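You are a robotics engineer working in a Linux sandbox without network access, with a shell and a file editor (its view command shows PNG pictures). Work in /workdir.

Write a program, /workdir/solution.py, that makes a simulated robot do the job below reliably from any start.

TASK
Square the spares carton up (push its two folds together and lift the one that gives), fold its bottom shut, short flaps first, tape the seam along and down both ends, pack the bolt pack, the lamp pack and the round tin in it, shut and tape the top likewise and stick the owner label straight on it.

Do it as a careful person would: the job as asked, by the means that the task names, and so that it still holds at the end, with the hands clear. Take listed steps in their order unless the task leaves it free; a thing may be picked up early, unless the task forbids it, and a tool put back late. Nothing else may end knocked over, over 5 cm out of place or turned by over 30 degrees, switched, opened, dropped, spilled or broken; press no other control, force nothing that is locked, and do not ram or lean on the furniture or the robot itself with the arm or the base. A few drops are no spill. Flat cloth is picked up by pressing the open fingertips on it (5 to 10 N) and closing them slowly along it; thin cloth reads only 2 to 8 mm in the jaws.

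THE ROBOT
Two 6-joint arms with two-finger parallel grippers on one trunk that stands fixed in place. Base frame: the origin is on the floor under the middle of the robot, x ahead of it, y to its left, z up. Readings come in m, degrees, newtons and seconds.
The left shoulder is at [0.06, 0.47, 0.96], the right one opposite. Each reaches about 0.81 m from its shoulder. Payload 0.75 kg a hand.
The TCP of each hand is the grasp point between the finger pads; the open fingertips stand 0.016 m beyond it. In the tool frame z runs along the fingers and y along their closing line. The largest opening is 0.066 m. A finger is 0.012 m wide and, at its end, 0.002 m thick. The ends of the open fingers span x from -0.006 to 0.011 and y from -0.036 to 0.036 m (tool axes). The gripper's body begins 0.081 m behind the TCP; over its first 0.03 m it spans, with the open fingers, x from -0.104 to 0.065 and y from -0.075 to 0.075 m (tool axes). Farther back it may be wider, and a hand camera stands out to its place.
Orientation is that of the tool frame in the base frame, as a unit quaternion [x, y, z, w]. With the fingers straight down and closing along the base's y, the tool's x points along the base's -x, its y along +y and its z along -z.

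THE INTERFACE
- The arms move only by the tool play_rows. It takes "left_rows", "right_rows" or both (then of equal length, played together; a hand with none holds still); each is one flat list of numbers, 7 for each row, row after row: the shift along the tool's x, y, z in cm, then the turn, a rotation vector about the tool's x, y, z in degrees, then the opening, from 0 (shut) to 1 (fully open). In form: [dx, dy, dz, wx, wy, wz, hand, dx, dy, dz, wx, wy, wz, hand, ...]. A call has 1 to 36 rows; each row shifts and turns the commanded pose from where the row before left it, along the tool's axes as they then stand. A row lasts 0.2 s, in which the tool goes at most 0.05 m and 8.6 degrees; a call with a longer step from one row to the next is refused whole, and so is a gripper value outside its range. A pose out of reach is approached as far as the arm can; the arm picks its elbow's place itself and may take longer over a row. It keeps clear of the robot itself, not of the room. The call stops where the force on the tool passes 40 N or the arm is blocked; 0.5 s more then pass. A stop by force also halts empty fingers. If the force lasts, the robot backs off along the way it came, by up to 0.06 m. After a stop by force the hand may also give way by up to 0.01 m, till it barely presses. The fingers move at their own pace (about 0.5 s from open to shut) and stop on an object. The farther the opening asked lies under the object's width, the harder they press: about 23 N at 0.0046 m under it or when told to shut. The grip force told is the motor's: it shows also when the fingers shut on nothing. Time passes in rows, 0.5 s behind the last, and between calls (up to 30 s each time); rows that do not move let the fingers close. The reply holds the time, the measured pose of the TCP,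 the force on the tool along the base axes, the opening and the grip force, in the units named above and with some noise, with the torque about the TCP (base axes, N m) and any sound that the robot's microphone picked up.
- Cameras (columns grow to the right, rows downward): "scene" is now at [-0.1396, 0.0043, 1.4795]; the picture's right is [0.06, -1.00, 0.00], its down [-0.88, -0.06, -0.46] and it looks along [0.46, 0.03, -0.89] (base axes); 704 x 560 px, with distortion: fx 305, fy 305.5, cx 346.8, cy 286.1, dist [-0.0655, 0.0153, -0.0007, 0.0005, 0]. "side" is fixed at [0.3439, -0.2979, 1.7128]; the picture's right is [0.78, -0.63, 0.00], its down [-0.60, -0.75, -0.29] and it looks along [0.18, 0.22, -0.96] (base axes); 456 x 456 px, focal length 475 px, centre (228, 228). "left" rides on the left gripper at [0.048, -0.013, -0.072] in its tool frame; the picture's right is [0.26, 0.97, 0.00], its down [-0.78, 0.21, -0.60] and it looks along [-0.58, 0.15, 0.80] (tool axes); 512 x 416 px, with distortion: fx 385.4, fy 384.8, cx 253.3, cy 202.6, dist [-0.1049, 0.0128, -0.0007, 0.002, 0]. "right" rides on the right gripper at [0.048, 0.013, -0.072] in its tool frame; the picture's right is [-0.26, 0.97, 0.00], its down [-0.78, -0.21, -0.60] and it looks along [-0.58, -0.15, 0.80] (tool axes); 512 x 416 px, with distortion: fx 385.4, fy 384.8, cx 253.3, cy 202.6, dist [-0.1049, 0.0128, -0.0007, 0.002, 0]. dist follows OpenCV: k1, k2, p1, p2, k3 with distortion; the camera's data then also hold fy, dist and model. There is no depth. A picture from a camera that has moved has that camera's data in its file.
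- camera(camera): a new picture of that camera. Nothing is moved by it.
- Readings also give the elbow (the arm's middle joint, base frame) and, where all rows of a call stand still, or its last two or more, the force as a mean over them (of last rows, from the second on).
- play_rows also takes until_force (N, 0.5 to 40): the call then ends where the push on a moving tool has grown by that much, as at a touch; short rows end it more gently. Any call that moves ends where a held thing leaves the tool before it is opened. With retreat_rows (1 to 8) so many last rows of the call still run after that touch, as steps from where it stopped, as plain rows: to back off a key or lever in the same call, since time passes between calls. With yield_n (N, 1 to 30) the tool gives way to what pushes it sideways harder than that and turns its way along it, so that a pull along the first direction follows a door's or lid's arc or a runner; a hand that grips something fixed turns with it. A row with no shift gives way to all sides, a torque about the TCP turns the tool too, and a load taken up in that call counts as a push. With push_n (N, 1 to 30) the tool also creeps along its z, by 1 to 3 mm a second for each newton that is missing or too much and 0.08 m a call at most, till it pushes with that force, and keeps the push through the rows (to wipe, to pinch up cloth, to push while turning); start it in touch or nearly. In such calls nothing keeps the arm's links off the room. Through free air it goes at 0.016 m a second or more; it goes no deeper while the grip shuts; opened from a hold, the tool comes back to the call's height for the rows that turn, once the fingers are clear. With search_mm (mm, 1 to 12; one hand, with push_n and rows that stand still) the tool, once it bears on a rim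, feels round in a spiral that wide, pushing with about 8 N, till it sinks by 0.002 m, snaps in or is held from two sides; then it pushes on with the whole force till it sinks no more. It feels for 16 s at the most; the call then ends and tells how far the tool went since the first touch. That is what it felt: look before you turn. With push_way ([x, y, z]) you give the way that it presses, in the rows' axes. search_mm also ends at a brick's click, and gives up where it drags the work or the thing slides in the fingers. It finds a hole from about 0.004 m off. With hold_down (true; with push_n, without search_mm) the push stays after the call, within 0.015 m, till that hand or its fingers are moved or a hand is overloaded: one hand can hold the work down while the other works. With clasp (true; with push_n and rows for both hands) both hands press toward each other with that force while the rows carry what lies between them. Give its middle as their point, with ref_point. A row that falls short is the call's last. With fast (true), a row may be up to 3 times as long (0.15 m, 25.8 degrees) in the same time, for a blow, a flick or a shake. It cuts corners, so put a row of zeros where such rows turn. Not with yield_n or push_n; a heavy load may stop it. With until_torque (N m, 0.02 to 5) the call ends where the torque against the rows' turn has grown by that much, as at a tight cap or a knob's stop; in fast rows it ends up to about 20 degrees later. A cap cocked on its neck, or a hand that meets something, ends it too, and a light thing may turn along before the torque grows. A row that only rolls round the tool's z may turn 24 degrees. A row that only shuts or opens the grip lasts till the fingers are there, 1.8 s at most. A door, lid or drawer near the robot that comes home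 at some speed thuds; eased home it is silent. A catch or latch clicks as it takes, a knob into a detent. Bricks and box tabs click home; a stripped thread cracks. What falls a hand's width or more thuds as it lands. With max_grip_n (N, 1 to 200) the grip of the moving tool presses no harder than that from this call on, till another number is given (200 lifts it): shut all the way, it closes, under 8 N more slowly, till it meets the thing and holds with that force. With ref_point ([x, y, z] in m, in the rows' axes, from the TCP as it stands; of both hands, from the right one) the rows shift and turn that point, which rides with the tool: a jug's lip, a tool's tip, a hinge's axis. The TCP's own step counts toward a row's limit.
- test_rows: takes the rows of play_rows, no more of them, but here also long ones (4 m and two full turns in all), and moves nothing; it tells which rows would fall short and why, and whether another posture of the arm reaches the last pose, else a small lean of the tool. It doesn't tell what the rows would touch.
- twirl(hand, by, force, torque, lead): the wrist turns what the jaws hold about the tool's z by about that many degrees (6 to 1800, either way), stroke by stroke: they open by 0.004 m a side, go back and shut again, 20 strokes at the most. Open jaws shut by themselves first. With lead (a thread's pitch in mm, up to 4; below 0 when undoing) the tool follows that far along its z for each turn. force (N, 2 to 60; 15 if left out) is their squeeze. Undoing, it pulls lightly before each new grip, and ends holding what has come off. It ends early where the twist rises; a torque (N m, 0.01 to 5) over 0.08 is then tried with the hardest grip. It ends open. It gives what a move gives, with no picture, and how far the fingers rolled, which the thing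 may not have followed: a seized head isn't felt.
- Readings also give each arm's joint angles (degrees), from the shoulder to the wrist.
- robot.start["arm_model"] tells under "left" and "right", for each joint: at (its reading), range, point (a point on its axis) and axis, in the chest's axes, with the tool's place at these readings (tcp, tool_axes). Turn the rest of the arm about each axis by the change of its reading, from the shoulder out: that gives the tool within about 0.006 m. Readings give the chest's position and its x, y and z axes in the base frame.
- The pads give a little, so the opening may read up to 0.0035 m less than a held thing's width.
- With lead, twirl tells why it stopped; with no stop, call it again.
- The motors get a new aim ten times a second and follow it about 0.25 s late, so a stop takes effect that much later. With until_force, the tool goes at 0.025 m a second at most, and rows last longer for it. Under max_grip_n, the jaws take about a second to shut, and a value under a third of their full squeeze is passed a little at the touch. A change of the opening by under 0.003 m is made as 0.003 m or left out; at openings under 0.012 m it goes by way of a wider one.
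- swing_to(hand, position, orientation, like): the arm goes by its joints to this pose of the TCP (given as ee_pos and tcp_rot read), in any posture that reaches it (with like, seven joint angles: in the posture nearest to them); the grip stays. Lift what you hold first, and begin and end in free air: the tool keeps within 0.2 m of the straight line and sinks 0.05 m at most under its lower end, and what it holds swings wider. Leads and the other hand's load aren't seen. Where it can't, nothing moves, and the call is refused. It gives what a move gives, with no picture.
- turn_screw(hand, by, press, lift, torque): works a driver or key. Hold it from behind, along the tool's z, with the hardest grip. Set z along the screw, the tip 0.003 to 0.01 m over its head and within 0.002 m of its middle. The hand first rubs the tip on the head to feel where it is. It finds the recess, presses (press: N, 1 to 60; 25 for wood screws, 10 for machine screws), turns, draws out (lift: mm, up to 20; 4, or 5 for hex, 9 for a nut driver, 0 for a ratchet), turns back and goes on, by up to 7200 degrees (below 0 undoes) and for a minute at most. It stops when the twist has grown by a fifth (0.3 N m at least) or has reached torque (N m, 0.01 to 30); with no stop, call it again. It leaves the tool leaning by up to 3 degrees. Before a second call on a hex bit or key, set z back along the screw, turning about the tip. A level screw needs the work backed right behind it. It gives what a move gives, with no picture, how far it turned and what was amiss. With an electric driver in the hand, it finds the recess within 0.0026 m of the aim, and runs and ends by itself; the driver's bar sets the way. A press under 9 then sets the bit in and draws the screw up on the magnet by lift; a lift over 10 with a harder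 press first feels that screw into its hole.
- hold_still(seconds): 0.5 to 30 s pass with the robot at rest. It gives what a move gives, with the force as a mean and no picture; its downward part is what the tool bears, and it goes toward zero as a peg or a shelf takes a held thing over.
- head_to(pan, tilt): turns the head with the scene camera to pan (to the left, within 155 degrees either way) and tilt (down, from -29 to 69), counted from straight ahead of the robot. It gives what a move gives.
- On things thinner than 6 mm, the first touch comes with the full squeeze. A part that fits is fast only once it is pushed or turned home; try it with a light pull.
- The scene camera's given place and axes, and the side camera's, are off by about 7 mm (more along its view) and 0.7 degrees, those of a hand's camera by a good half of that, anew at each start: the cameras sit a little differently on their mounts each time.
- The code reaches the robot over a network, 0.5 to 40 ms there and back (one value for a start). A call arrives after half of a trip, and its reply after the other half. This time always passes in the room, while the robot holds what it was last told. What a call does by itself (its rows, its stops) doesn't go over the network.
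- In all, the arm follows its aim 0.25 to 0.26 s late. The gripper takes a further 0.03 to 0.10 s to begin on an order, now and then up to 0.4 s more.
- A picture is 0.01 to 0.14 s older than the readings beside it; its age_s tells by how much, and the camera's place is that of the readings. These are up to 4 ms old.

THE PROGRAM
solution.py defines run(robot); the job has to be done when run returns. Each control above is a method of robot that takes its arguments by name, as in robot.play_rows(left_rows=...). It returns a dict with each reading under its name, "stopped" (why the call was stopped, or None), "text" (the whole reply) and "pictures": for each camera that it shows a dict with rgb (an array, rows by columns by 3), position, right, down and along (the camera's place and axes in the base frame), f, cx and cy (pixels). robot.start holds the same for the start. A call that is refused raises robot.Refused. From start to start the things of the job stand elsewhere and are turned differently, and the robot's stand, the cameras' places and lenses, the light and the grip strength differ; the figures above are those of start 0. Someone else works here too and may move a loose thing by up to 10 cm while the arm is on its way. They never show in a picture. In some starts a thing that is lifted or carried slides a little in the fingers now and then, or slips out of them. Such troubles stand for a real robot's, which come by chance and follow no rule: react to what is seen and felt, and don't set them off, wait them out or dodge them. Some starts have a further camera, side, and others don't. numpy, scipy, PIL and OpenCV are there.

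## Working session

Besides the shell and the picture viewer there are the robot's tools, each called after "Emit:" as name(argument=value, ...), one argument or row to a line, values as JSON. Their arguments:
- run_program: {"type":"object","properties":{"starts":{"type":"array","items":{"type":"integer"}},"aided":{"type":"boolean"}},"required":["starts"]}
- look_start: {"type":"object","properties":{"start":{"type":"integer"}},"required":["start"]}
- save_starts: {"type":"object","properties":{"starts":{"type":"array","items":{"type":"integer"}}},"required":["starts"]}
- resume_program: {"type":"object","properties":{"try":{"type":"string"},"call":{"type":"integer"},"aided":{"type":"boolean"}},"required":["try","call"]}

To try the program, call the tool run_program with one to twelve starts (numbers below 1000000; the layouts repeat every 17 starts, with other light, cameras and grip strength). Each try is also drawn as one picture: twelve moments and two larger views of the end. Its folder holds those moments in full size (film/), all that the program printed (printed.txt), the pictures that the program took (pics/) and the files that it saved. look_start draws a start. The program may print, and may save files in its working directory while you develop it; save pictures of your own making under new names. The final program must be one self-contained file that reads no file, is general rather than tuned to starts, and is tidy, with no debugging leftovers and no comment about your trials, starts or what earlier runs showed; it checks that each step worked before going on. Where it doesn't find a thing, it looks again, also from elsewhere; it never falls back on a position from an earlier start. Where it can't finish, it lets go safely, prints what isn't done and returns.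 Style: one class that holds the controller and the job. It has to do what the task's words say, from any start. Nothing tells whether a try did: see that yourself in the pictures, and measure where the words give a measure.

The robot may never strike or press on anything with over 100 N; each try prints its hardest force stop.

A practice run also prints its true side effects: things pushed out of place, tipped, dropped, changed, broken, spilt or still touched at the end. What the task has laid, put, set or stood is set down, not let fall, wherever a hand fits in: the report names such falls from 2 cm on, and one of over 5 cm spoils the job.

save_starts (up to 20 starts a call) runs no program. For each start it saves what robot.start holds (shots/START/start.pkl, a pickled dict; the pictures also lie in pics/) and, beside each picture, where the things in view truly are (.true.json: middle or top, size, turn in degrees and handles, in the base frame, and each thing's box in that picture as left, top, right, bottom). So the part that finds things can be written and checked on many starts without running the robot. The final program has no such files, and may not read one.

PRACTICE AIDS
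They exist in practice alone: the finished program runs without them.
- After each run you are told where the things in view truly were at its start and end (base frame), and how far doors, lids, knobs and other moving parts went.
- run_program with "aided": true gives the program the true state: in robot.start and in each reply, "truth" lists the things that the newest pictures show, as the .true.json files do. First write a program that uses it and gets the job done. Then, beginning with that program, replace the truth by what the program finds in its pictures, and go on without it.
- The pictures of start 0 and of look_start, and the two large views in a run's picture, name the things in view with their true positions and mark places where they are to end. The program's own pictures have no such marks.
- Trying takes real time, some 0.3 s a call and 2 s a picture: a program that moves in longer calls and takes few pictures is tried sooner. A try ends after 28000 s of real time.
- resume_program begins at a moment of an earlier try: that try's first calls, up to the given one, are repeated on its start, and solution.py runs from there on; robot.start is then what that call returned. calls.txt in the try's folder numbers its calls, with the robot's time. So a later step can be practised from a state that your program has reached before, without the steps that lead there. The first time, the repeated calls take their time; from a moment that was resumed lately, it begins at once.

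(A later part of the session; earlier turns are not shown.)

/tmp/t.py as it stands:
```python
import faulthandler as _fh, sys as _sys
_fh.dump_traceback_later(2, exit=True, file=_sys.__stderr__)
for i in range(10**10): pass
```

```bash
cd /workdir; for s in 34 43; do echo == $s; python3 dev/t.py 070_start$s | sed -n '/in hand/,/tape the far/p' | grep -v "q 0.[7-9]" | cut -c1-150 | head -48; done
```

```text
== 34
#157 in hand R[579 -108 1147]e[-2 2 0]F[-10 -4 -6]w22
roller [-160 -13 37] grip [-57 -16 0] [-0.5 0.3] lean 13
#158 [-0.151 -0.058 10. ] R[576 -111 1054]e[-1 -1 0]F[0 0 0]w22
roller [-150 1 -56] grip [-56 -16 0] [-0.3 0.2] lean 10
#159 heard: rip
#159 [-0.136 -0.002 12. ] R[553 -97 1114]e[-3 4 3]F[-9 -4 -5]w22
roller [-130 -5 3] grip [-57 -16 0] [-0.1 0.9] lean 12
#160 heard: rip
#160 [-0.104 0.012 -12. ] R[605 -125 1106]e[2 -3 -4]F[1 0 6]w22
roller [-104 1 11] grip [-57 -17 0] [-0.2 0.1] lean -13
#161 heard: rip rip
#161 [-0.035 0.012 -12. ] R[542 -96 1107]e[1 -1 -3]F[9 2 3]w22
roller [-36 1 11] grip [-57 -16 0] [-0.2 -0.0] lean -12
#163 heard: rip rip rip rip
#163 [0.116 0.012 15. ] L[444 17 923]e[2 -1 -1]F[-2 2 23]w0 R[317 0 1121]e[1 -1 -3]F[6 6 -1]w22
roller [119 1 11] grip [-57 -17 0] [0.1 -1.0] lean 14
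#164 [0.143 -0.009 55. ] R[174 62 1042]e[-2 0 -1]F[0 0 0]w22
roller [147 1 -10] grip [-57 -17 0] [-0.3 -0.7] lean 54
#165 heard: rip
#165 [0.136 -0.01 55. ] R[187 58 1040]e[5 -1 -2]F[-4 7 -5]w22
roller [137 0 -16] grip [-57 -17 0] [-0.1 -3.7] lean 53
#166 heard: rip
#166 [0.136 -0.053 52. ] R[195 54 1005]e[7 -3 -1]F[-4 3 1]w22
roller [136 6 -57] grip [-56 -17 0] [-1.6 -4.6] lean 50
#167 [0.136 -0.057 45. ] R[215 46 1017]e[8 -3 -1]F[-2 9 -8]w22
roller [135 6 -60] grip [-57 -17 0] [-1.6 -4.3] lean 43
#168 heard: snap
#168 [0.136 -0.057 40. ] R[227 40 1026]e[7 -3 -1]F[-1 9 -9]w22
roller [137 5 -60] grip [-57 -17 -1] [-1.0 -4.6] lean 38
#169 [0.186 0.04 20. ] R[237 36 1150]e[2 0 0]F[-1 2 -8]w22
roller [200 2 41] grip [-57 -18 -1] [-1.2 -4.8] lean 16
#172 swung L[443 50 972]e[0 2 -2]F[7 -5 -2]w0 R[362 -72 1421]e[-10 -8 14]F[-7 -4 -7]w22 | C[434 -38 856] h157 r0 t0 s92
roller [50 0 315] grip [-58 -17 1] [-1.9 -3.8] lean 14
#178 seen R[594 -387 827]e[0 2 0]F[2 0 -4]w50
tape the seam [0.56 0.57 0.58 0.62]
tape the near end [0.64 0.65 0.65 0.67]
tape the far end [0.22 0.23 0.26 0.36]
== 43
gun in hand [-56.3 -17.1 -8.4 4.2] q 0.65
#123 in hand L[409 -37 926]e[0 0 -1]F[-2 1 26]w55 R[580 -112 1147]e[-1 -1 1]F[-12 -4 -6]w22
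roller [-160 -6 44] grip [-49 -13 -9] [-0.9 1.2] lean 13
#124 [-0.151 -0.058 10. ] R[579 -105 1052]e[1 1 0]F[2 0 0]w22
roller [-150 4 -52] grip [-49 -14 -10] [-0.9 0.8] lean 11
#125 heard: rip
#125 [-0.136 -0.002 12. ] R[556 -93 1108]e[-3 4 0]F[-8 -3 -5]w22
roller [-131 -2 3] grip [-50 -13 -9] [0.1 2.3] lean 13
#126 heard: rip
#126 [-0.104 0.012 -12. ] R[606 -118 1101]e[1 -1 -7]F[3 1 6]w22
roller [-101 4 11] grip [-52 -13 -10] [-0.4 0.8] lean -12
#127 heard: rip rip
#127 [-0.035 0.012 -12. ] R[544 -90 1102]e[2 -1 -5]F[10 2 3]w22
roller [-37 4 11] grip [-52 -13 -10] [-0.4 0.4] lean -11
#129 heard: rip rip rip rip
#129 [0.116 0.012 15. ] L[445 18 922]e[2 0 -2]F[1 -1 22]w0 R[321 9 1115]e[1 0 -6]F[5 5 -3]w22
roller [118 5 11] grip [-51 -15 -8] [-0.6 0.2] lean 15
#130 [0.143 -0.009 55. ] R[183 71 1041]e[2 0 0]F[1 0 -1]w22
roller [147 -1 -6] grip [-50 -17 -7] [-0.3 -0.3] lean 55
#131 heard: rip
#131 [0.136 -0.01 55. ] R[191 68 1038]e[4 0 -2]F[-4 8 -6]w22
roller [137 2 -8] grip [-50 -16 -7] [-0.7 -1.2] lean 55
#132 heard: rip
#132 [0.136 -0.053 52. ] R[200 64 1004]e[6 -1 -1]F[-5 3 2]w22
roller [138 7 -51] grip [-49 -16 -8] [-2.2 -3.0] lean 51
#133 [0.136 -0.057 45. ] R[218 55 1015]e[6 -2 -1]F[-1 10 -8]w22
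roller [136 8 -55] grip [-50 -16 -7] [-2.5 -2.6] lean 44
#134 heard: snap
#134 [0.136 -0.057 40. ] R[230 50 1025]e[5 -2 -1]F[-1 13 -9]w22
roller [140 7 -55] grip [-50 -15 -8] [-1.7 -3.2] lean 39
#135 [0.186 0.04 20. ] R[241 46 1148]e[1 1 1]F[0 1 -9]w22
roller [199 3 45] grip [-51 -16 -8] [-1.8 -3.3] lean 17
#138 swung L[441 50 971]e[-2 1 -3]F[0 0 -4]w0 R[357 -60 1427]e[-10 -8 14]F[-7 -6 -10]w22 | C[436 -48 856] h155 r-0 t0 s92
roller [61 -7 333] grip [-46 -13 -10] [-1.0 -2.5] lean 15
#144 seen R[522 -394 819]e[-2 2 -1]F[0 0 -4]w50
tape the seam [0.57 0.57 0.58 0.6 ]
tape the near end [0.61 0.62 0.63 0.65]
tape the far end [0.17 0.21 0.22 0.32]
```

View /workdir/runs/070_start46/film.png

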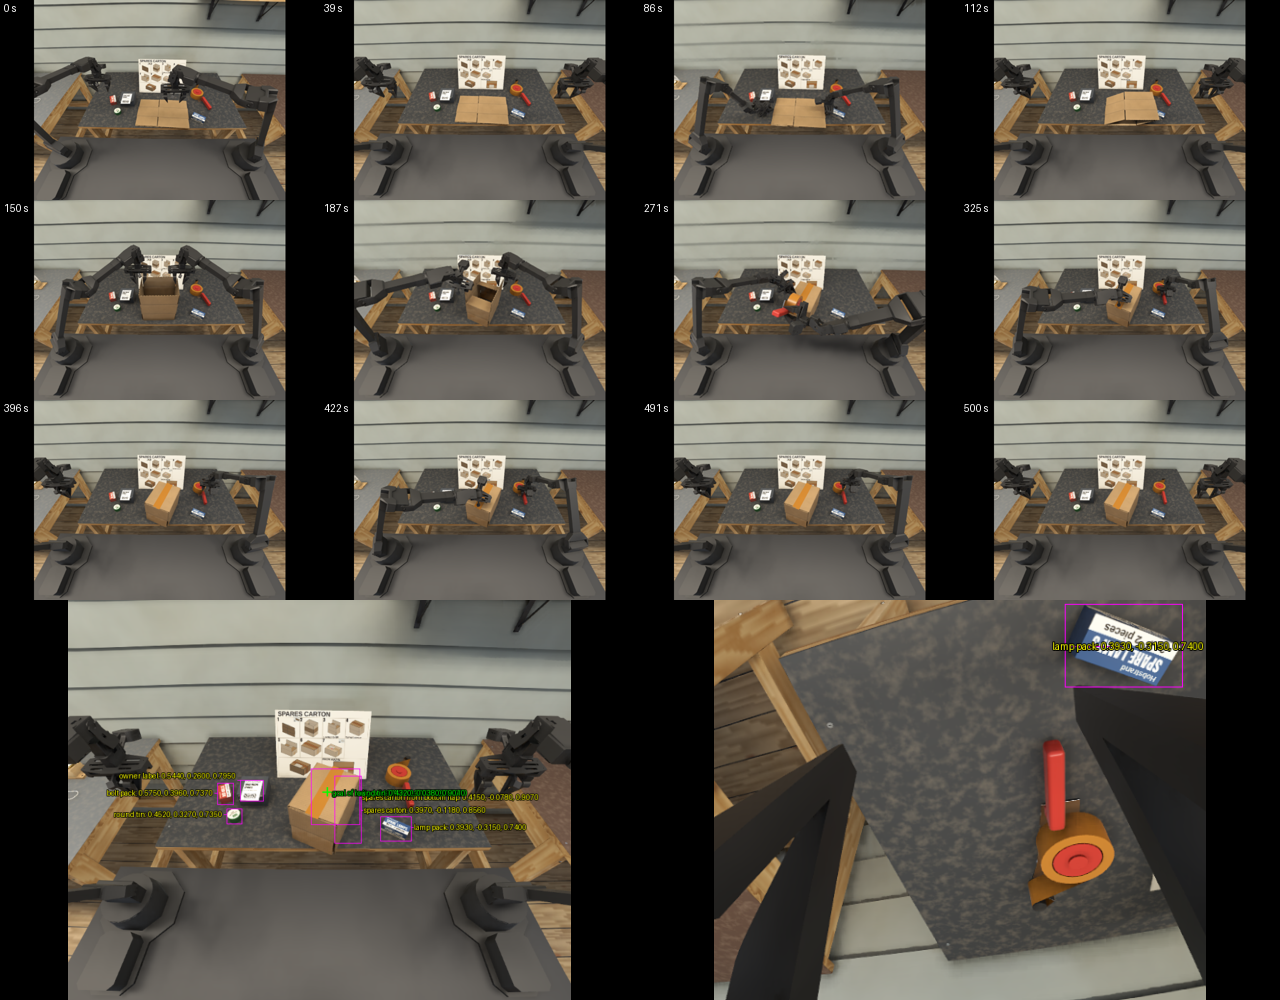

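```bash
cd /workdir && cat dev/t.py; for s in 46 34; do grep -A1 "^#1[3-6][0-9] \(\[\|in hand\)" runs/070_start$s/printed.txt | grep -v "^--" | sed -n '1,20p' | cut -c1-260; echo; done; grep "carton by" runs/070_start46/printed.txt | head -20; cat src/c_world.py
```

```text
import sys,re,glob
# t.py RUN [from-call [to-call]] : compact log; only what changed
a=sys.argv; lo=int(a[2]) if len(a)>2 else 0; hi=int(a[3]) if len(a)>3 else 9999
for d in sorted(glob.glob(f'/workdir/runs/{a[1]}*')):
    print('==',d[14:]); last={}; fl={}; n=0; out=[]
    L=[l.rstrip() for l in open(d+'/printed.txt') if l.strip()]
    top=max([int(m[1]) for l in L if (m:=re.match(r' *#(\d+)',l))]+[0]); l0=lo if lo>=0 else top+lo
    for l in L:
        m=re.match(r' *#(\d+)',l)
        if m: n=int(m[1])
        for k,p in (('L',r' L\[.*?\]w\d+'),('R',r' R\[.*?\]w\d+'),('C',r' \| C\[.*? s\d+')):
            m=re.search(p,l)
            if m:
                v=[int(x) for x in re.findall(r'-?\d+',re.sub(r'e\[.*?\]F\[.*?\]','',m[0]))]
                if (k in last and max(abs(x-y) for x,y in zip(v,last[k]))<=2) or (k!='C' and abs(abs(v[1])-471)<12 and abs(v[2]-1056)<12): l=l.replace(m[0],'')
                else: last[k]=v
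        for m in re.finditer(r' ([lrfb][tb])(-?\d+)',l):
            if abs(fl.get(m[1],0)-int(m[2]))<=3: l=l.replace(m[0],'',1)
            else: fl[m[1]]=int(m[2])
        l=re.sub(r' M \[.*','',l).replace('pitch,twist ','').replace(', ',' ').replace(' by scene:','').replace('the force on the tool passed its limit at','force')
        if l.startswith('chose'):
            if float(l.split()[3])>0.005: continue
        if l.startswith('room') or re.match(r'#\d+ \w+$',l) or l.lstrip().startswith(('~','^','File','main(b','b.steps')): continue
        if l0<=n<=hi: out.append(' '.join(l.split()))
    print('\n'.join(out))
#131 in hand L[408 -38 927]e[0 -1 0]F[-2 2 30]w54 R[582 -110 1147]e[-1 2 0]F[-12 -4 -6]w22 | C[438 -53 856] h155 r0 t0 s92 bb90 fb90 ft2 lb95 rb91
    roller [-154, -24, 45] grip [-48, -12, -5] pitch,twist [-0.6, 0.4] lean 12 M [0.14, -0.02, -0.11] w 0.0218 24.1
#132 [-0.151 -0.058 10. ] L[408 -38 927]e[0 -1 0]F[-1 1 29]w54 R[581 -112 1050]e[1 -2 1]F[2 1 -1]w22 | C[438 -53 856] h155 r0 t0 s92 bb90 fb90 ft2 lb95 rb91
    roller [-149, 8, -54] grip [-49, -13, -5] pitch,twist [-1.1, 0.1] lean 11 M [0.07, -0.11, -0.13] w 0.0218 23.6
#134 [-0.136 -0.002 12. ] L[408 -38 927]e[0 -1 0]F[-1 1 29]w54 R[557 -98 1108]e[-3 4 3]F[-9 -4 -4]w22 | C[438 -53 856] h155 r0 t0 s92 bb90 fb90 ft2 lb95 rb91
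    roller [-129, -3, 3] grip [-50, -12, -6] pitch,twist [0.3, 2.4] lean 13 M [0.17, -0.01, 0.1] w 0.0221 24.3
#135 [-0.104 0.012 -12. ] L[409 -38 927]e[0 -1 0]F[-1 1 29]w54 R[607 -123 1100]e[2 -1 -4]F[1 1 6]w22 | C[438 -53 856] h155 r0 t0 s92 bb90 fb90 ft2 lb95 rb91
    roller [-98, 2, 11] grip [-52, -13, -6] pitch,twist [0.1, -0.5] lean -13 M [0.06, -0.05, -0.42] w 0.0218 23.5
#136 [-0.035 0.012 -12. ] L[409 -38 926]e[0 -1 0]F[-2 2 28]w54 R[542 -94 1098]e[-1 0 -6]F[11 4 2]w22 | C[438 -53 856] h155 r0 t0 s92 bb90 fb90 ft2 lb95 rb91
    roller [-26, 2, 10] grip [-52, -13, -6] pitch,twist [0.3, -1.5] lean -13 M [-0.09, 0.04, -0.4] w 0.0221 23.7
#138 [0.116 0.012 15. ] L[448 18 923]e[2 0 -1]F[0 0 23]w0 R[321 4 1115]e[0 -1 -3]F[6 6 0]w22 | C[438 -52 857] h155 r-0 t0 s92 bb90 fb90 lb95 rb91
    roller [121, 5, 11] grip [-50, -13, -5] pitch,twist [0.0, -0.1] lean 15 M [0.01, 0.19, -0.08] w 0.0218 23.8
#139 [0.143 -0.009 55. ] L[448 18 923]e[2 0 -1]F[0 0 22]w0 R[184 66 1042]e[-1 1 3]F[0 1 -1]w22 | C[438 -52 857] h155 r-0 t0 s92 bb90 fb90 lb95 rb91
    roller [151, 1, -7] grip [-48, -14, -6] pitch,twist [0.1, -0.7] lean 54 M [-0.16, -0.05, -0.34] w 0.0218 23.3
#140 [0.136 -0.01 55. ] L[448 18 923]e[2 0 -1]F[1 0 23]w0 R[202 60 1038]e[11 -3 0]F[-2 10 -7]w23 | C[438 -52 857] h156 r-0 t0 s92 bb90 fb90 lb95 rb91
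    roller [139, 4, -18] grip [-49, -14, -6] pitch,twist [-0.3, -5.1] lean 51 M [0.24, -0.07, -0.61] w 0.023 24.3
#141 [0.136 -0.007 55. ] L[448 18 923]e[2 0 -1]F[0 0 23]w0 R[203 59 1042]e[12 -4 0]F[-2 3 -10]w23 | C[438 -52 857] h156 r-0 t0 s92 bb90 fb90 lb95 rb91
    roller [139, 5, -16] grip [-49, -14, -6] pitch,twist [-0.3, -5.7] lean 51 M [0.2, 0.03, -0.65] w 0.023 23.9
#142 [0.136 -0.012 55. ] L[448 18 923]e[2 0 -1]F[-1 0 23]w0 R[207 58 1038]e[16 -5 2]F[-2 2 0]w24 | C[438 -52 857] h156 r-0 t0 s92 bb90 fb90 lb95 rb91
    roller [139, 5, -23] grip [-49, -14, -6] pitch,twist [-0.2, -7.7] lean 49 M [-0.13, 0.08, -0.73] w 0.0235 24.7

#157 in hand L[409 -39 927]e[0 -2 0]F[-2 1 27]w55 R[579 -108 1147]e[-2 2 0]F[-10 -4 -6]w22 | C[439 -52 856] h156 r-0 t0 s92 bb90 fb90 ft2 lb94 rb91
    roller [-160, -13, 37] grip [-57, -16, 0] pitch,twist [-0.5, 0.3] lean 13 M [0.09, 0.02, -0.14] w 0.0218 28.0
#158 [-0.151 -0.058 10. ] L[409 -39 927]e[0 -2 0]F[0 1 27]w55 R[576 -111 1054]e[-1 -1 0]F[0 0 0]w22 | C[439 -52 856] h156 r-0 t0 s92 bb90 fb90 ft2 lb94 rb91
    roller [-150, 1, -56] grip [-56, -16, 0] pitch,twist [-0.3, 0.2] lean 10 M [0.04, -0.12, -0.16] w 0.0218 27.3
#159 [-0.136 -0.002 12. ] L[409 -39 927]e[0 -3 0]F[-1 0 28]w55 R[553 -97 1114]e[-3 4 3]F[-9 -4 -5]w22 | C[439 -52 856] h156 r-0 t0 s92 bb90 fb90 ft2 lb94 rb91
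    roller [-130, -5, 3] grip [-57, -16, 0] pitch,twist [-0.1, 0.9] lean 12 M [0.12, -0.0, 0.0] w 0.0218 28.2
#160 [-0.104 0.012 -12. ] L[409 -39 927]e[0 -3 0]F[-1 1 26]w55 R[605 -125 1106]e[2 -3 -4]F[1 0 6]w22 | C[439 -52 856] h156 r-0 t0 s92 bb90 fb90 ft2 lb94 rb91
    roller [-104, 1, 11] grip [-57, -17, 0] pitch,twist [-0.2, 0.1] lean -13 M [0.13, -0.03, -0.44] w 0.0218 27.6
#161 [-0.035 0.012 -12. ] L[409 -39 927]e[0 -3 0]F[-1 2 27]w55 R[542 -96 1107]e[1 -1 -3]F[9 2 3]w22 | C[439 -52 856] h156 r-0 t0 s92 bb90 fb90 ft2 lb94 rb91
    roller [-36, 1, 11] grip [-57, -16, 0] pitch,twist [-0.2, -0.0] lean -12 M [-0.07, 0.06, -0.48] w 0.0218 28.2
#163 [0.116 0.012 15. ] L[444 17 923]e[2 -1 -1]F[-2 2 23]w0 R[317 0 1121]e[1 -1 -3]F[6 6 -1]w22 | C[439 -53 856] h156 r0 t0 s92 bb90 fb90 lb94 rb90
    roller [119, 1, 11] grip [-57, -17, 0] pitch,twist [0.1, -1.0] lean 14 M [-0.0, 0.15, -0.06] w 0.0218 27.7
#164 [0.143 -0.009 55. ] L[444 17 923]e[2 -1 -1]F[-2 3 24]w0 R[174 62 1042]e[-2 0 -1]F[0 0 0]w22 | C[439 -53 856] h156 r0 t0 s92 bb90 fb90 lb94 rb90
    roller [147, 1, -10] grip [-57, -17, 0] pitch,twist [-0.3, -0.7] lean 54 M [-0.21, -0.07, -0.3] w 0.0218 27.9
#165 [0.136 -0.01 55. ] L[445 17 923]e[2 -1 -1]F[-1 1 23]w0 R[187 58 1040]e[5 -1 -2]F[-4 7 -5]w22 | C[439 -53 856] h156 r0 t0 s92 bb90 fb90 lb94 rb90
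    roller [137, 0, -16] grip [-57, -17, 0] pitch,twist [-0.1, -3.7] lean 53 M [0.16, -0.06, -0.71] w 0.0223 29.5
#166 [0.136 -0.053 52. ] L[445 17 923]e[2 -1 -1]F[-2 2 25]w0 R[195 54 1005]e[7 -3 -1]F[-4 3 1]w22 | C[439 -53 856] h156 r0 t0 s92 bb90 fb90 lb93 rb90
    roller [136, 6, -57] grip [-56, -17, 0] pitch,twist [-1.6, -4.6] lean 50 M [-0.11, -0.14, -0.8] w 0.0224 30.5
#167 [0.136 -0.057 45. ] L[445 17 923]e[2 -1 -1]F[-3 3 24]w0 R[215 46 1017]e[8 -3 -1]F[-2 9 -8]w22 | C[439 -53 856] h156 r0 t0 s92 bb90 fb90 lb93 rb90
    roller [135, 6, -60] grip [-57, -17, 0] pitch,twist [-1.6, -4.3] lean 43 M [0.22, 0.09, -0.64] w 0.0224 30.0

  carton by scene: C[460 -39 726] h87 r0 t90 s2 q 0.79
  carton by scene: C[432 -16 726] h86 r0 t90 s2 q 0.91
  carton by scene: C[432 -16 726] h86 r0 t90 s2 q 0.90
  carton by scene: C[434  17 790] h86 r0 t90 s52 q 0.82
  carton by scene: C[ 445 -100  760] h90 r0 t90 s25 q 0.88
  carton by scene: C[ 445 -100  760] h90 r0 t90 s25 q 0.88
  carton by scene: C[445 -99 760] h90 r0 t90 s25 q 0.93
  carton by scene: C[454 -41 856] h91 r0 t0 s151 q 0.91
  carton by scene: C[454 -41 856] h91 r0 t0 s151 q 0.91
  carton by scene: C[442 -13 856] h92 r0 t0 s92 q 0.78
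  carton by scene: C[442 -13 856] h92 r0 t0 s92 q 0.78
  carton by scene: C[441 -13 856] h92 r0 t0 s92 q 0.88
  carton by scene: C[439  -5 856] h91 r0 t0 s92 q 0.87
  carton by scene: C[439  -5 856] h91 r0 t0 s92 q 0.89
  carton by scene: C[442 -53 856] h156 r0 t0 s90 q 0.60
  carton by scene: C[443 -46 856] h156 r0 t0 s91 q 0.82
  carton by scene: C[439 -53 856] h156 r0 t0 s91 q 0.55
  carton by scene: C[441 -43 856] h156 r0 t0 s91 q 0.84
  carton by scene: C[438 -49 856] h156 r0 t0 s92 q 0.56
  carton by scene: C[440 -40 856] h156 r0 t0 s92 q 0.87

# ------------------------------------------------------ the things of the job

# The carton: inner length and width, height of the long and short walls, flap length and board thickness.
LONG, SHORT, HIGH, LOW, FLAP, BOARD = 0.24, 0.17, 0.101, 0.093, 0.086, 0.0035
# The heading of the seam, toward the robot and its left, at which both arms reach all flaps and the tape's whole run.
SEAM = 155.0


def body(p, R, size):
    return SimpleNamespace(p=np.array(p, float), R=R, size=np.array(size, float))


def carton(p, R, skew=90.0, flaps=((0, 0, 0, 0), (0, 0, 0, 0))):
    """The carton's state: middle, axes (length, width, tube), corner angle, and its upper and lower flaps' folds."""
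    return SimpleNamespace(p=np.array(p, float), R=R, skew=float(skew), flaps=np.array(flaps, float))


def lying(fold, yaw, skew):
    """The carton on its front wall, by the middle of its left fold on the table."""
    R = rz(yaw) @ np.column_stack([Y, Z, X])
    return carton(fold + R @ [-(LONG + SHORT * cos(skew)) / 2, BOARD + SHORT * sin(skew) / 2, 0], R, skew)


def wall(box, k):
    """Wall k (0 and 2 are the short ones): its middle, outward and lengthwise directions, length and height."""
    across = np.array([-cos(box.skew), sin(box.skew), 0])
    sign = 1 if k < 2 else -1
    if k % 2:
        middle, out, length, height = across * SHORT / 2, Y, LONG, HIGH
    else:
        middle, out, length, height = X * LONG / 2, np.cross(across, Z), SHORT, LOW
    middle = box.p + sign * box.R @ (middle + out * BOARD / 2)
    return SimpleNamespace(p=middle, hinge=middle + box.R[:, 2] * height / 2, out=sign * box.R @ out,
                           along=sign * box.R @ np.cross(Z, out), length=length, height=height)


def flap(box, k, fold):
    """Wall k with the directions of its upper flap at this fold: from the crease to the edge, and off its outside."""
    w, tube = wall(box, k), box.R[:, 2]
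    w.reach, w.face = tube * cos(fold) - w.out * sin(fold), w.out * cos(fold) + tube * sin(fold)
    return w


def panels(box):
    """The four walls, the four upper flaps and the four lower flaps as thin bodies."""
    walls, tube = [wall(box, k) for k in range(4)], box.R[:, 2]
    parts = [body(w.p, frame(w.out, y=tube), (w.length, w.height, BOARD)) for w in walls]
    for up, folds in zip((tube, -tube), box.flaps):
        for w, fold in zip(walls, folds):
            reach = up * cos(fold) - w.out * sin(fold)
            parts.append(body(w.p + up * w.height / 2 + reach * FLAP / 2,
                              frame(w.out * cos(fold) + up * sin(fold), y=reach), (w.length - 0.006, FLAP, BOARD)))
    return parts


def skin(corners, step=0.014):
    """Points all over a six-sided body whose corners are ordered as block() orders them."""
    c = np.reshape(corners, (2, 2, 2, 3))
    shares = [np.linspace(0, 1, 2 + int(np.linalg.norm(np.diff(c, axis=k), axis=-1).max() / step)) for k in range(3)]
    points = np.einsum('ia,jb,kc,abcd->ijkd', *(np.column_stack([1 - t, t]) for t in shares), c)
    outer = np.ones(points.shape[:3], bool)
    outer[1:-1, 1:-1, 1:-1] = False
    return points[outer]


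def corners_of(thing):
    return thing.p + block(*np.outer(thing.size, (-0.5, 0.5))) @ thing.R.T


FINGER_SKIN = np.vstack([skin(finger_points(0)[0][k:k + 8], 0.008) for k in (0, 4, 8)])
PALM_SKIN = np.vstack([skin(corners) for corners in HAND_BLOCKS])
FURNITURE = (body((0.7, 0, TABLE - 0.1), np.eye(3), (1.1, 2, 0.2)), body((-0.1, 0, 0.73), np.eye(3), (0.56, 1.3, 0.2)))


def finger_skin(opening):
    finger = FINGER_SKIN + [0, opening / 2, 0]
    return np.vstack([finger, finger * [1, -1, 1]])


def hand_skin(opening):
    return np.vstack([finger_skin(opening), PALM_SKIN])


def gap(points, bodies):
    """The least distance of the points from the bodies; below zero inside one."""
    least, middle = 0.1, points.mean(0)
    radius = np.linalg.norm(points - middle, axis=1).max()
    for thing in bodies:
        if np.linalg.norm(np.maximum(np.abs((middle - thing.p) @ thing.R) - thing.size / 2, 0)) < radius + least:
            d = np.abs((points - thing.p) @ thing.R) - thing.size / 2
            least = min(least, (np.linalg.norm(np.maximum(d, 0), axis=1) + np.minimum(d.max(1), 0)).min())
    return least



# The tape gun, in its own axes as it lies on its side: x from the handle to the roller, z up.
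GUN_GRIP, GUN_BALANCE, GUN_MASS = np.array([-0.053, -0.017, -0.004]), np.array([0.025, -0.003, 0.0]), 0.36
ROLLER, ROLLER_RADIUS, ROLL = np.array([0.142, -0.051, 0.0]), 0.012, np.array([0.038, 0.011, 0.0])
GUN_SKIN = np.vstack([skin(block((-0.153, -0.022), (-0.027, -0.007), (-0.015, 0.015))),
                      skin(block((0.09, 0.154), (-0.063, -0.02), (-0.028, 0.026))),
                      [ROLL + rz(a) @ [0.052, 0, z] for a in range(0, 360, 15) for z in (-0.028, 0, 0.028)]])

# What is packed, from the right end on: size, and where along the carton it is lowered and where it is set down.
GOODS = {'round tin': ((0.055, 0.055, 0.031), -0.075, -0.089), 'lamp pack': ((0.1, 0.046, 0.04), -0.024, -0.037),
         'bolt pack': ((0.085, 0.05, 0.035), 0.029, 0.019)}
```

```bash
cd /workdir && for d in runs/0[5-7]*; do f=$(grep -h "roller.* w 0.02" $d/printed.txt 2>/dev/null | awk '{s+=$NF;n++} END{if(n) printf "%.1f", s/n}'); [ -n "$f" ] && echo -n "${d#runs/}:$f "; done; echo; python3 - <<'E'
import glob,re
for d in sorted(glob.glob('/workdir/runs/0*')):
    pass
E
ls runs/070_start46; head -c 1500 runs/070_start46/calls.txt; cat src/a_geom.py | sed -n 1,75p
```

```text
050_start1:33.0 051_start1:32.9 052_start1:32.9 053_start1:33.1 061_start1:33.1 062_start1:33.0 066_start1:32.9 066_start4:33.0 067_start29:33.1 069_start17:30.3 070_start34:28.9 070_start37:21.0 070_start39:32.1 070_start41:24.0 070_start43:32.9 070_start46:23.9 
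calls.txt
film
film.png
pics
printed.txt
solution.py
states.pkl
views.pkl
1 1.1 s head_to
2 4.2 s play_rows
3 4.2 s camera
4 9.6 s play_rows
5 9.6 s camera
6 9.7 s camera
7 11.2 s play_rows
8 11.2 s camera
9 11.3 s camera
10 13.2 s play_rows
11 13.2 s camera
12 13.3 s camera
13 17.0 s play_rows
14 17.1 s camera
15 17.1 s camera
16 19.6 s play_rows
17 19.7 s camera
18 19.7 s camera
19 22.7 s play_rows
20 22.7 s camera
21 22.7 s camera
22 24.9 s play_rows
23 24.9 s camera
24 24.9 s camera
25 27.7 s play_rows
26 27.7 s camera
27 27.8 s camera
28 30.7 s play_rows
29 30.8 s camera
30 30.8 s camera
31 32.5 s play_rows
32 38.9 s camera
33 39.5 s camera
34 58.1 s play_rows
35 61.2 s play_rows
36 62.4 s play_rows
37 66.0 s play_rows
38 66.0 s camera
39 69.1 s play_rows
40 70.3 s swing_to
41 71.7 s play_rows
42 74.8 s play_rows
43 74.9 s camera
44 78.7 s play_rows
45 79.4 s play_rows
46 80.2 s play_rows
47 80.9 s play_rows
48 82.5 s play_rows
49 83.4 s play_rows
50 85.7 s play_rows
51 87.9 s play_rows
52 91.4 s play_rows
53 91.5 s camera
54 95.3 s play_rows
55 98.3 s play_rows
56 101.6 s play_rows
57 103.4 s play_rows
58 103.4 s camera
59 104.7 s play_rows
60 106.0 s swing_to
61 108.6 s play_rows
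62 111.5 s play_rows
63 111.5 s camera
64 116.2 s play_rows
65 116.3 s camera
66 117.6 s play_rows
67 119.7 s play_rows
68 121.2 s play_rows
69 124.4 s play_rows
70 127.7 s play_rows
71 129.7 s play_rows
72 130.7 s play_rows
73 130.7 s camera
74 135.6 s play_rows
75 135.6 s camera
76 136.6 s play_rows
77 137.3 s play_rows
78 138.1 s play_rows
79 139.4 s play_rows
80"""Erects, tapes, packs, closes and labels the spares carton with two arms."""
import itertools
import re
from types import SimpleNamespace

import cv2
import numpy as np
from scipy.optimize import least_squares
from scipy.spatial.transform import Rotation

O, I = np.zeros(3), np.eye(3)
X, Y, Z = I
HANDS = ('left', 'right')
TABLE = 0.72

# The arms: geometry, joint limits, servo stiffness (N m / rad) and lag (degrees).
SIDE = {'left': -1.0, 'right': 1.0}
SHOULDER = {'left': np.array([0.06, 0.47, 0.96]), 'right': np.array([0.06, -0.47, 0.96])}
UPPER, FORE, HAND, CRANK = 0.3058, 0.3, 0.1997, 11.23
LIMITS = np.array([[-172, 172], [-101, 69], [14, 175], [-172, 172], [-102, 123], [-172, 172]], float)
STIFFNESS = np.array([65.0, 150.0, 150.0, 80.0, 100.0, 15.0])
FRICTION = np.array([0.24, 0.10, 0.19, 0.15, 0.12, 0.33])
LOAD_FRICTION = np.array([0.0, 0.095, 0.085, 0.0, 0.0, 0.0])
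DROOP = np.array([0.0, 0.16, 0.14, 0.7, 0.4, 0.0])
TIP, JAW = 0.016, 0.066
CAUTIOUS = {'until_force': 22}
PARKED = np.array([0.0, -25.0, 115.0, 0.0, 88.0, 0.0])
STRETCHED = np.array([0.0, 0.0, 103.0, 70.0, 15.0, -70.0])
SURVEY = np.array([[58, -17, 136, -75, 41, -60], [45, -20, 120, -40, 55, -79], [54, 44, 60, -59, 108, -73],
                   [23, 39, 50, 26, 109, -18], [6, 30, 75, 62, 96, 26], [29, 25, 58, 7, 98, 108],
                   [35, 15, 80, 0, 100, 60], [-12, 12, 95, 50, 80, 30], [8, 15, 80, -10, 100, 0]], float)


# ------------------------------------------------------------------ geometry

def unit(v):
    v = np.asarray(v, float)
    return v / np.linalg.norm(v)


def frame(z, y=None, x=None):
    """Axes (as columns) with the given z, and y or x as near as possible to the given one."""
    z = unit(z)
    if y is None:
        y = np.cross(z, x)
    x = unit(np.cross(y, z))
    return np.column_stack([x, np.cross(z, x), z])


def cos(deg):
    return np.cos(np.radians(deg))


def sin(deg):
    return np.sin(np.radians(deg))


def rx(deg):
    c, s = cos(deg), sin(deg)
    return np.array([[1.0, 0, 0], [0, c, -s], [0, s, c]])


def ry(deg):
    c, s = cos(deg), sin(deg)
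    return np.array([[c, 0, s], [0, 1.0, 0], [-s, 0, c]])


def rz(deg):
    c, s = cos(deg), sin(deg)
    return np.array([[c, -s, 0], [s, c, 0], [0, 0, 1.0]])


def turned(vector):
    """The rotation matrix of a rotation vector in degrees."""
    return cv2.Rodrigues(np.radians(np.asarray(vector, float)))[0]
```

```bash
cd /workdir && for s in 37 39 41 43; do echo == $s; grep -A1 "^#[0-9]* \(gripped\|swung\|in hand\|\[0.136\|\[-0.136\|\[0.143\)\|rip\|snap" runs/070_start$s/printed.txt | grep -v "^--" | sed -E 's/ L\[[^R]*R\[/ R[/; s/\| C.*//; s/pitch,twist//' | grep "roller\|heard\|^#" | cut -c1-130 | tr -d '\n' | sed -E 's/ *#/\n#/g; s/  +/ /g; s/, / /g' | head -24 | cut -c1-190; echo; done
```

```text
== 37

#116 gripped R[523 -390 744]e[-2 1 -1]F[1 0 5]w25
#120 swung R[666 -383 1175]e[-1 1 0]F[-10 0 -6]w22 roller [-364 194 66] grip [-60 -23 -8] [11.8 0.5] lean 12 M [-0.1 -0.15 -0.1] w 0.0218 21.4
#122 in hand R[579 -108 1148]e[-1 0 1]F[-11 -4 -6]w22 roller [-161 -38 42] grip [-56 -21 -11] [-0.6 -0.8] lean 11 M [0.15 -0.03 -0.13] w 0.0218 21.1
#123 [-0.151 -0.058 10. ] R[578 -104 1053]e[1 0 -2]F[2 0 0]w22 roller [-155 7 -57] grip [-57 -20 -11] [-0.3 -0.6] lean 10 M [-0.05 0.01 -0.18] w 0.0218 21.0
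#126 [-0.136 -0.002 12. ] R[551 -90 1114]e[-6 5 4]F[-10 -5 -6]w22 roller [-133 -5 4] grip [-58 -20 -11] [1.5 1.7] lean 13 M [0.16 0.03 0.04] w 0.0221 21.1
#127 heard: rip
#127 [-0.104 0.012 -12. ] R[603 -116 1107]e[-1 -1 -4]F[2 0 7]w22 roller [-102 1 11] grip [-57 -20 -11] [1.4 -0.7] lean -13 M [0.14 -0.06 -0.52] w 0.0218 20.6
#128 heard: rip rip
#128 [-0.035 0.012 -12. ] R[540 -89 1106]e[-1 -1 -5]F[10 5 2]w22 roller [-34 4 11] grip [-56 -20 -11] [1.1 -1.2] lean -13 M [-0.06 -0.13 -0.44] w 0.0218 21.5
#130 heard: rip rip rip rip
#130 [0.116 0.012 15. ] R[315 6 1119]e[-1 -2 -5]F[5 8 -2]w22 roller [118 8 11] grip [-55 -20 -10] [0.4 -1.1] lean 14 M [-0.03 0.14 -0.17] w 0.0218 21.0
#131 [0.143 -0.009 55. ] R[175 67 1047]e[0 -1 4]F[0 2 1]w22 roller [146 2 -3] grip [-56 -22 -9] [0.2 -1.5] lean 53 M [-0.11 -0.06 -0.37] w 0.0218 21.1
#132 heard: rip
#132 [0.136 -0.01 55. ] R[191 64 1046]e[9 -2 4]F[-2 10 -6]w23 roller [135 0 -11] grip [-57 -22 -9] [1.0 -5.0] lean 51 M [0.22 -0.04 -0.77] w 0.0228 21.3
#133 [0.136 -0.053 52. ] R[201 57 1010]e[12 -5 3]F[-3 3 0]w23 roller [136 3 -57] grip [-57 -21 -8] [0.5 -7.5] lean 47 M [-0.18 -0.11 -0.67] w 0.0232 21.0
#134 [0.136 -0.057 45. ] R[219 51 1022]e[13 -4 4]F[-2 11 -7]w23 roller [137 3 -59] grip [-56 -21 -8] [-0.1 -7.5] lean 40 M [0.17 0.02 -0.43] w 0.0233 21.5
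#135 heard: snap
#135 [0.136 -0.057 40. ] R[230 45 1032]e[10 -5 4]F[-1 10 -6]w23 roller [138 4 -56] grip [-57 -21 -9] [0.0 -7.1] lean 35 M [0.22 -0.03 -0.43] w 0.0233 20.6
#136 [0.186 0.04 20. ] R[234 42 1155]e[-1 -1 6]F[0 1 -7]w23 roller [209 3 48] grip [-55 -21 -9] [-0.1 -7.4] lean 13 M [0.08 0.01 -0.18] w 0.0233 21.4
#139 swung R[593 -398 1159]e[-4 -1 19]F[-6 -1 -4]w22 roller [-276 236 47] grip [-61 -22 -8] [5.2 -3.4] lean 6 M [0.11 0.0 -0.08] w 0.0224 21.0
#158 gripped R[526 -387 741]e[-1 4 -4]F[-1 -2 4]w22
#162 swung R[666 -374 1175]e[-1 1 0]F[-9 0 -5]w22 roller [-398 179 72] grip [-61 -24 -13] [23.2 0.9] lean 22 M [-0.11 -0.26 -0.1] w 0.0218 21.4
#164 in hand R[574 -94 1145]e[-1 3 -2]F[-12 -5 -6]w22 roller [-162 -15 35] grip [-57 -20 -14] [-1.1 -0.1] lean 12 M [0.17 -0.04 -0.15] w 0.0218 21.0

== 39

#143 gripped R[508 -391 744]e[-5 5 -1]F[1 2 2]w22
#147 swung R[667 -388 1178]e[-1 3 1]F[-9 -1 -4]w22 roller [-345 198 68] grip [-58 -19 0] [5.2 0.5] lean 6 M [-0.11 -0.15 -0.17] w 0.0217 31.6
#149 in hand R[583 -108 1148]e[-1 4 2]F[-11 -4 -6]w22 roller [-170 -23 37] grip [-60 -24 -2] [-0.7 0.9] lean 13 M [0.14 0.0 -0.13] w 0.0217 31.2
#150 [-0.151 -0.058 10. ] R[580 -112 1052]e[0 -2 -2]F[1 0 -1]w22 roller [-162 4 -60] grip [-60 -24 -3] [-0.8 0.5] lean 11 M [0.05 -0.1 -0.16] w 0.0217 31.3
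#152 heard: rip
#152 [-0.136 -0.002 12. ] R[557 -98 1114]e[-3 3 3]F[-8 -4 -4]w22 roller [-140 -4 2] grip [-60 -23 -2] [-0.1 1.9] lean 13 M [0.15 -0.01 0.12] w 0.0217 31.6
#153 heard: rip
#153 [-0.104 0.012 -12. ] R[610 -122 1107]e[3 -1 -3]F[1 0 6]w22 roller [-110 -2 11] grip [-57 -23 -3] [0.0 -0.3] lean -13 M [0.05 -0.05 -0.45] w 0.0217 31.7
#154 heard: rip rip
#154 [-0.035 0.012 -12. ] R[546 -96 1108]e[2 -2 -2]F[10 4 2]w22 roller [-42 -3 10] grip [-58 -23 -2] [0.4 -0.5] lean -12 M [-0.08 0.06 -0.46] w 0.0217 31.7
#156 heard: rip rip rip rip
#156 [0.116 0.012 15. ] R[320 0 1123]e[1 -1 -1]F[4 7 -1]w22 roller [110 1 11] grip [-61 -24 -1] [-0.7 -0.7] lean 14 M [0.04 0.15 -0.17] w 0.0217 31.7
#157 [0.143 -0.009 55. ] R[178 60 1046]e[0 0 4]F[1 1 -1]w22 roller [138 -2 -8] grip [-65 -20 0] [-0.2 -0.9] lean 54 M [-0.22 -0.06 -0.33] w 0.0217 31.5
#158 heard: rip
#158 [0.136 -0.01 55. ] R[189 55 1041]e[5 -2 0]F[-2 10 -8]w22 roller [128 3 -15] grip [-65 -20 0] [-1.2 -2.9] lean 53 M [0.22 0.08 -0.78] w 0.022 32.9
#159 heard: rip
#159 [0.136 -0.053 52. ] R[198 51 1009]e[7 -3 3]F[-4 2 1]w22 roller [128 3 -58] grip [-65 -21 0] [-1.2 -4.9] lean 49 M [-0.13 -0.1 -0.88] w 0.0224 32.2
#160 [0.136 -0.057 45. ] R[217 44 1019]e[8 -3 1]F[-2 11 -8]w22 roller [127 2 -62] grip [-65 -22 0] [-1.2 -4.6] lean 43 M [0.24 0.1 -0.64] w 0.0224 33.2
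#161 heard: snap
#161 [0.136 -0.057 40. ] R[229 38 1029]e[7 -3 1]F[-1 8 -9]w23 roller [131 2 -62] grip [-64 -22 0] [-1.2 -5.0] lean 37 M [0.29 0.15 -0.59] w 0.0227 33.0
#162 [0.186 0.04 20. ] R[237 35 1156]e[-1 0 7]F[0 1 -9]w23 roller [196 0 43] grip [-62 -23 -1] [-1.6 -4.8] lean 15 M [0.09 0.11 -0.18] w 0.0227 33.7

== 41

#50 swung R[295 -467 1050]e[0 1 -1]F[4 1 1]w40
#66 swung R[429 -296 918]e[3 -1 1]F[0 0 -5]w46
#130 gripped R[478 -384 742]e[2 -2 -3]F[2 -1 5]w23
#134 swung R[669 -382 1177]e[-1 3 0]F[-9 -1 -5]w22 roller [-342 192 72] grip [-53 -18 -8] [6.8 -0.2] lean 8 M [-0.1 -0.1 -0.16] w 0.0218 23.9
#136 in hand R[587 -106 1148]e[-1 2 1]F[-12 -3 -5]w22 roller [-159 -24 43] grip [-52 -17 -7] [-0.8 -0.0] lean 12 M [0.15 -0.02 -0.18] w 0.0218 24.2
#137 [-0.151 -0.058 10. ] R[586 -105 1051]e[2 1 -2]F[3 0 -1]w22 roller [-152 5 -55] grip [-52 -17 -8] [-0.8 -0.2] lean 10 M [0.04 -0.08 -0.13] w 0.0218 23.9
#141 heard: rip
#141 [-0.136 -0.002 12. ] R[559 -93 1109]e[-5 4 1]F[-9 -5 -5]w22 roller [-131 -2 2] grip [-53 -17 -8] [0.6 2.2] lean 13 M [0.12 -0.04 0.02] w 0.0221 23.4
#142 heard: rip
#142 [-0.104 0.012 -12. ] R[613 -120 1101]e[2 -3 -7]F[3 1 7]w22 roller [-99 4 11] grip [-54 -16 -8] [0.3 -1.2] lean -14 M [0.13 -0.1 -0.51] w 0.0218 23.7
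#143 heard: rip rip
#143 [-0.035 0.012 -12. ] R[547 -93 1101]e[-1 -3 -7]F[11 4 2]w22 roller [-31 6 11] grip [-53 -16 -8] [0.5 -1.7] lean -13 M [-0.04 -0.06 -0.38] w 0.0218 24.1
#145 heard: rip rip rip rip
#145 [0.116 0.012 15. ] R[322 6 1115]e[-2 -1 -7]F[4 7 -3]w22 roller [125 7 9] grip [-52 -18 -7] [0.5 -1.9] lean 13 M [-0.04 0.14 -0.29] w 0.0218 24.2
#146 [0.143 -0.009 55. ] R[184 66 1044]e[0 0 2]F[0 1 0]w22 roller [150 1 -7] grip [-52 -20 -7] [0.7 -2.0] lean 53 M [-0.16 -0.03 -0.34] w 0.0218 24.2
#147 heard: rip
#147 [0.136 -0.01 55. ] R[201 62 1041]e[11 -2 0]F[-2 10 -6]w23 roller [137 4 -15] grip [-53 -20 -7] [0.1 -5.4] lean 51 M [0.11 -0.12 -0.66] w 0.0226 24.0
#148 [0.136 -0.053 52. ] R[209 56 1007]e[11 -4 2]F[-4 3 1]w23 roller [136 6 -56] grip [-52 -19 -7] [0.0 -6.3] lean 48 M [-0.2 -0.05 -0.68] w 0.0229 24.2
#149 heard: snap
#149 [0.136 -0.057 45. ] R[227 49 1017]e[12 -4 1]F[-1 10 -9]w23 roller [138 5 -60] grip [-53 -19 -8] [0.1 -6.6] lean 41 M [0.13 0.05 -0.49] w 0.0229 23.8
#150 [0.186 0.04 20. ] R[246 42 1149]e[3 1 2]F[-1 0 -8]w23 roller [203 0 44] grip [-52 -19 -7] [0.4 -5.8] lean 14 M [0.13 0.05 -0.16] w 0.0229 23.8
#152 swung R[252 31 1180]e[2 -1 1]F[1 0 -8]w23 roller [192 6 75] grip [-52 -20 -7] [0.2 -6.4] lean 14 M [-0.1 0.08 -0.15] w 0.0229 24.5
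#154 swung R[372 -5 1241]e[0 -5 8]F[-5 -7 -4]w23 roller [45 -45 141] grip [-53 -19 -7] [1.0 -6.0] lean 21 M [0.06 -0.17 -0.21] w 0.0229 23.6

== 43

#40 swung R[295 -467 1056]e[1 2 -2]F[4 1 1]w40
#57 swung R[426 -297 918]e[0 -2 0]F[0 0 -4]w46
#117 gripped R[527 -392 743]e[0 2 -2]F[1 2 3]w23
#121 swung R[665 -383 1177]e[-1 3 1]F[-11 -2 -6]w22 roller [-331 202 75] grip [-49 -20 -13] [3.7 1.0] lean 5 M [-0.1 -0.09 -0.19] w 0.0217 32.9
#123 in hand R[580 -112 1147]e[-1 -1 1]F[-12 -4 -6]w22 roller [-160 -6 44] grip [-49 -13 -9] [-0.9 1.2] lean 13 M [0.1 -0.06 -0.11] w 0.0217 32.6
#124 [-0.151 -0.058 10. ] R[579 -105 1052]e[1 1 0]F[2 0 0]w22 roller [-150 4 -52] grip [-49 -14 -10] [-0.9 0.8] lean 11 M [0.07 -0.12 -0.17] w 0.0217 32.8
#125 heard: rip
#125 [-0.136 -0.002 12. ] R[556 -93 1108]e[-3 4 0]F[-8 -3 -5]w22 roller [-131 -2 3] grip [-50 -13 -9] [0.1 2.3] lean 13 M [0.11 -0.04 0.13] w 0.0217 33.5
#126 heard: rip
#126 [-0.104 0.012 -12. ] R[606 -118 1101]e[1 -1 -7]F[3 1 6]w22 roller [-101 4 11] grip [-52 -13 -10] [-0.4 0.8] lean -12 M [0.1 -0.0 -0.49] w 0.0217 32.4
#127 heard: rip rip
#127 [-0.035 0.012 -12. ] R[544 -90 1102]e[2 -1 -5]F[10 2 3]w22 roller [-37 4 11] grip [-52 -13 -10] [-0.4 0.4] lean -11 M [-0.08 0.01 -0.47] w 0.0217 33.1
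#129 heard: rip rip rip rip
#129 [0.116 0.012 15. ] R[321 9 1115]e[1 0 -6]F[5 5 -3]w22 roller [118 5 11] grip [-51 -15 -8] [-0.6 0.2] lean 15 M [0.04 0.17 -0.25] w 0.0217 33.2
#130 [0.143 -0.009 55. ] R[183 71 1041]e[2 0 0]F[1 0 -1]w22 roller [147 -1 -6] grip [-50 -17 -7] [-0.3 -0.3] lean 55 M [-0.19 0.03 -0.34] w 0.0217 32.9
#131 heard: rip
#131 [0.136 -0.01 55. ] R[191 68 1038]e[4 0 -2]F[-4 8 -6]w22 roller [137 2 -8] grip [-50 -16 -7] [-0.7 -1.2] lean 55 M [0.0 -0.05 -0.86] w 0.0218 32.5
#132 heard: rip
#132 [0.136 -0.053 52. ] R[200 64 1004]e[6 -1 -1]F[-5 3 2]w22 roller [138 7 -51] grip [-49 -16 -8] [-2.2 -3.0] lean 51 M [-0.09 -0.1 -0.74] w 0.0221 33.0
#133 [0.136 -0.057 45. ] R[218 55 1015]e[6 -2 -1]F[-1 10 -8]w22 roller [136 8 -55] grip [-50 -16 -7] [-2.5 -2.6] lean 44 M [0.14 0.11 -0.7] w 0.0222 32.7
#134 heard: snap
#134 [0.136 -0.057 40. ] R[230 50 1025]e[5 -2 -1]F[-1 13 -9]w22 roller [140 7 -55] grip [-50 -15 -8] [-1.7 -3.2] lean 39 M [0.29 0.13 -0.71] w 0.0222 33.1
#135 [0.186 0.04 20. ] R[241 46 1148]e[1 1 1]F[0 1 -9]w22 roller [199 3 45] grip [-51 -16 -8] [-1.8 -3.3] lean 17 M [0.12 0.1 -0.24] w 0.0222 33.1
```

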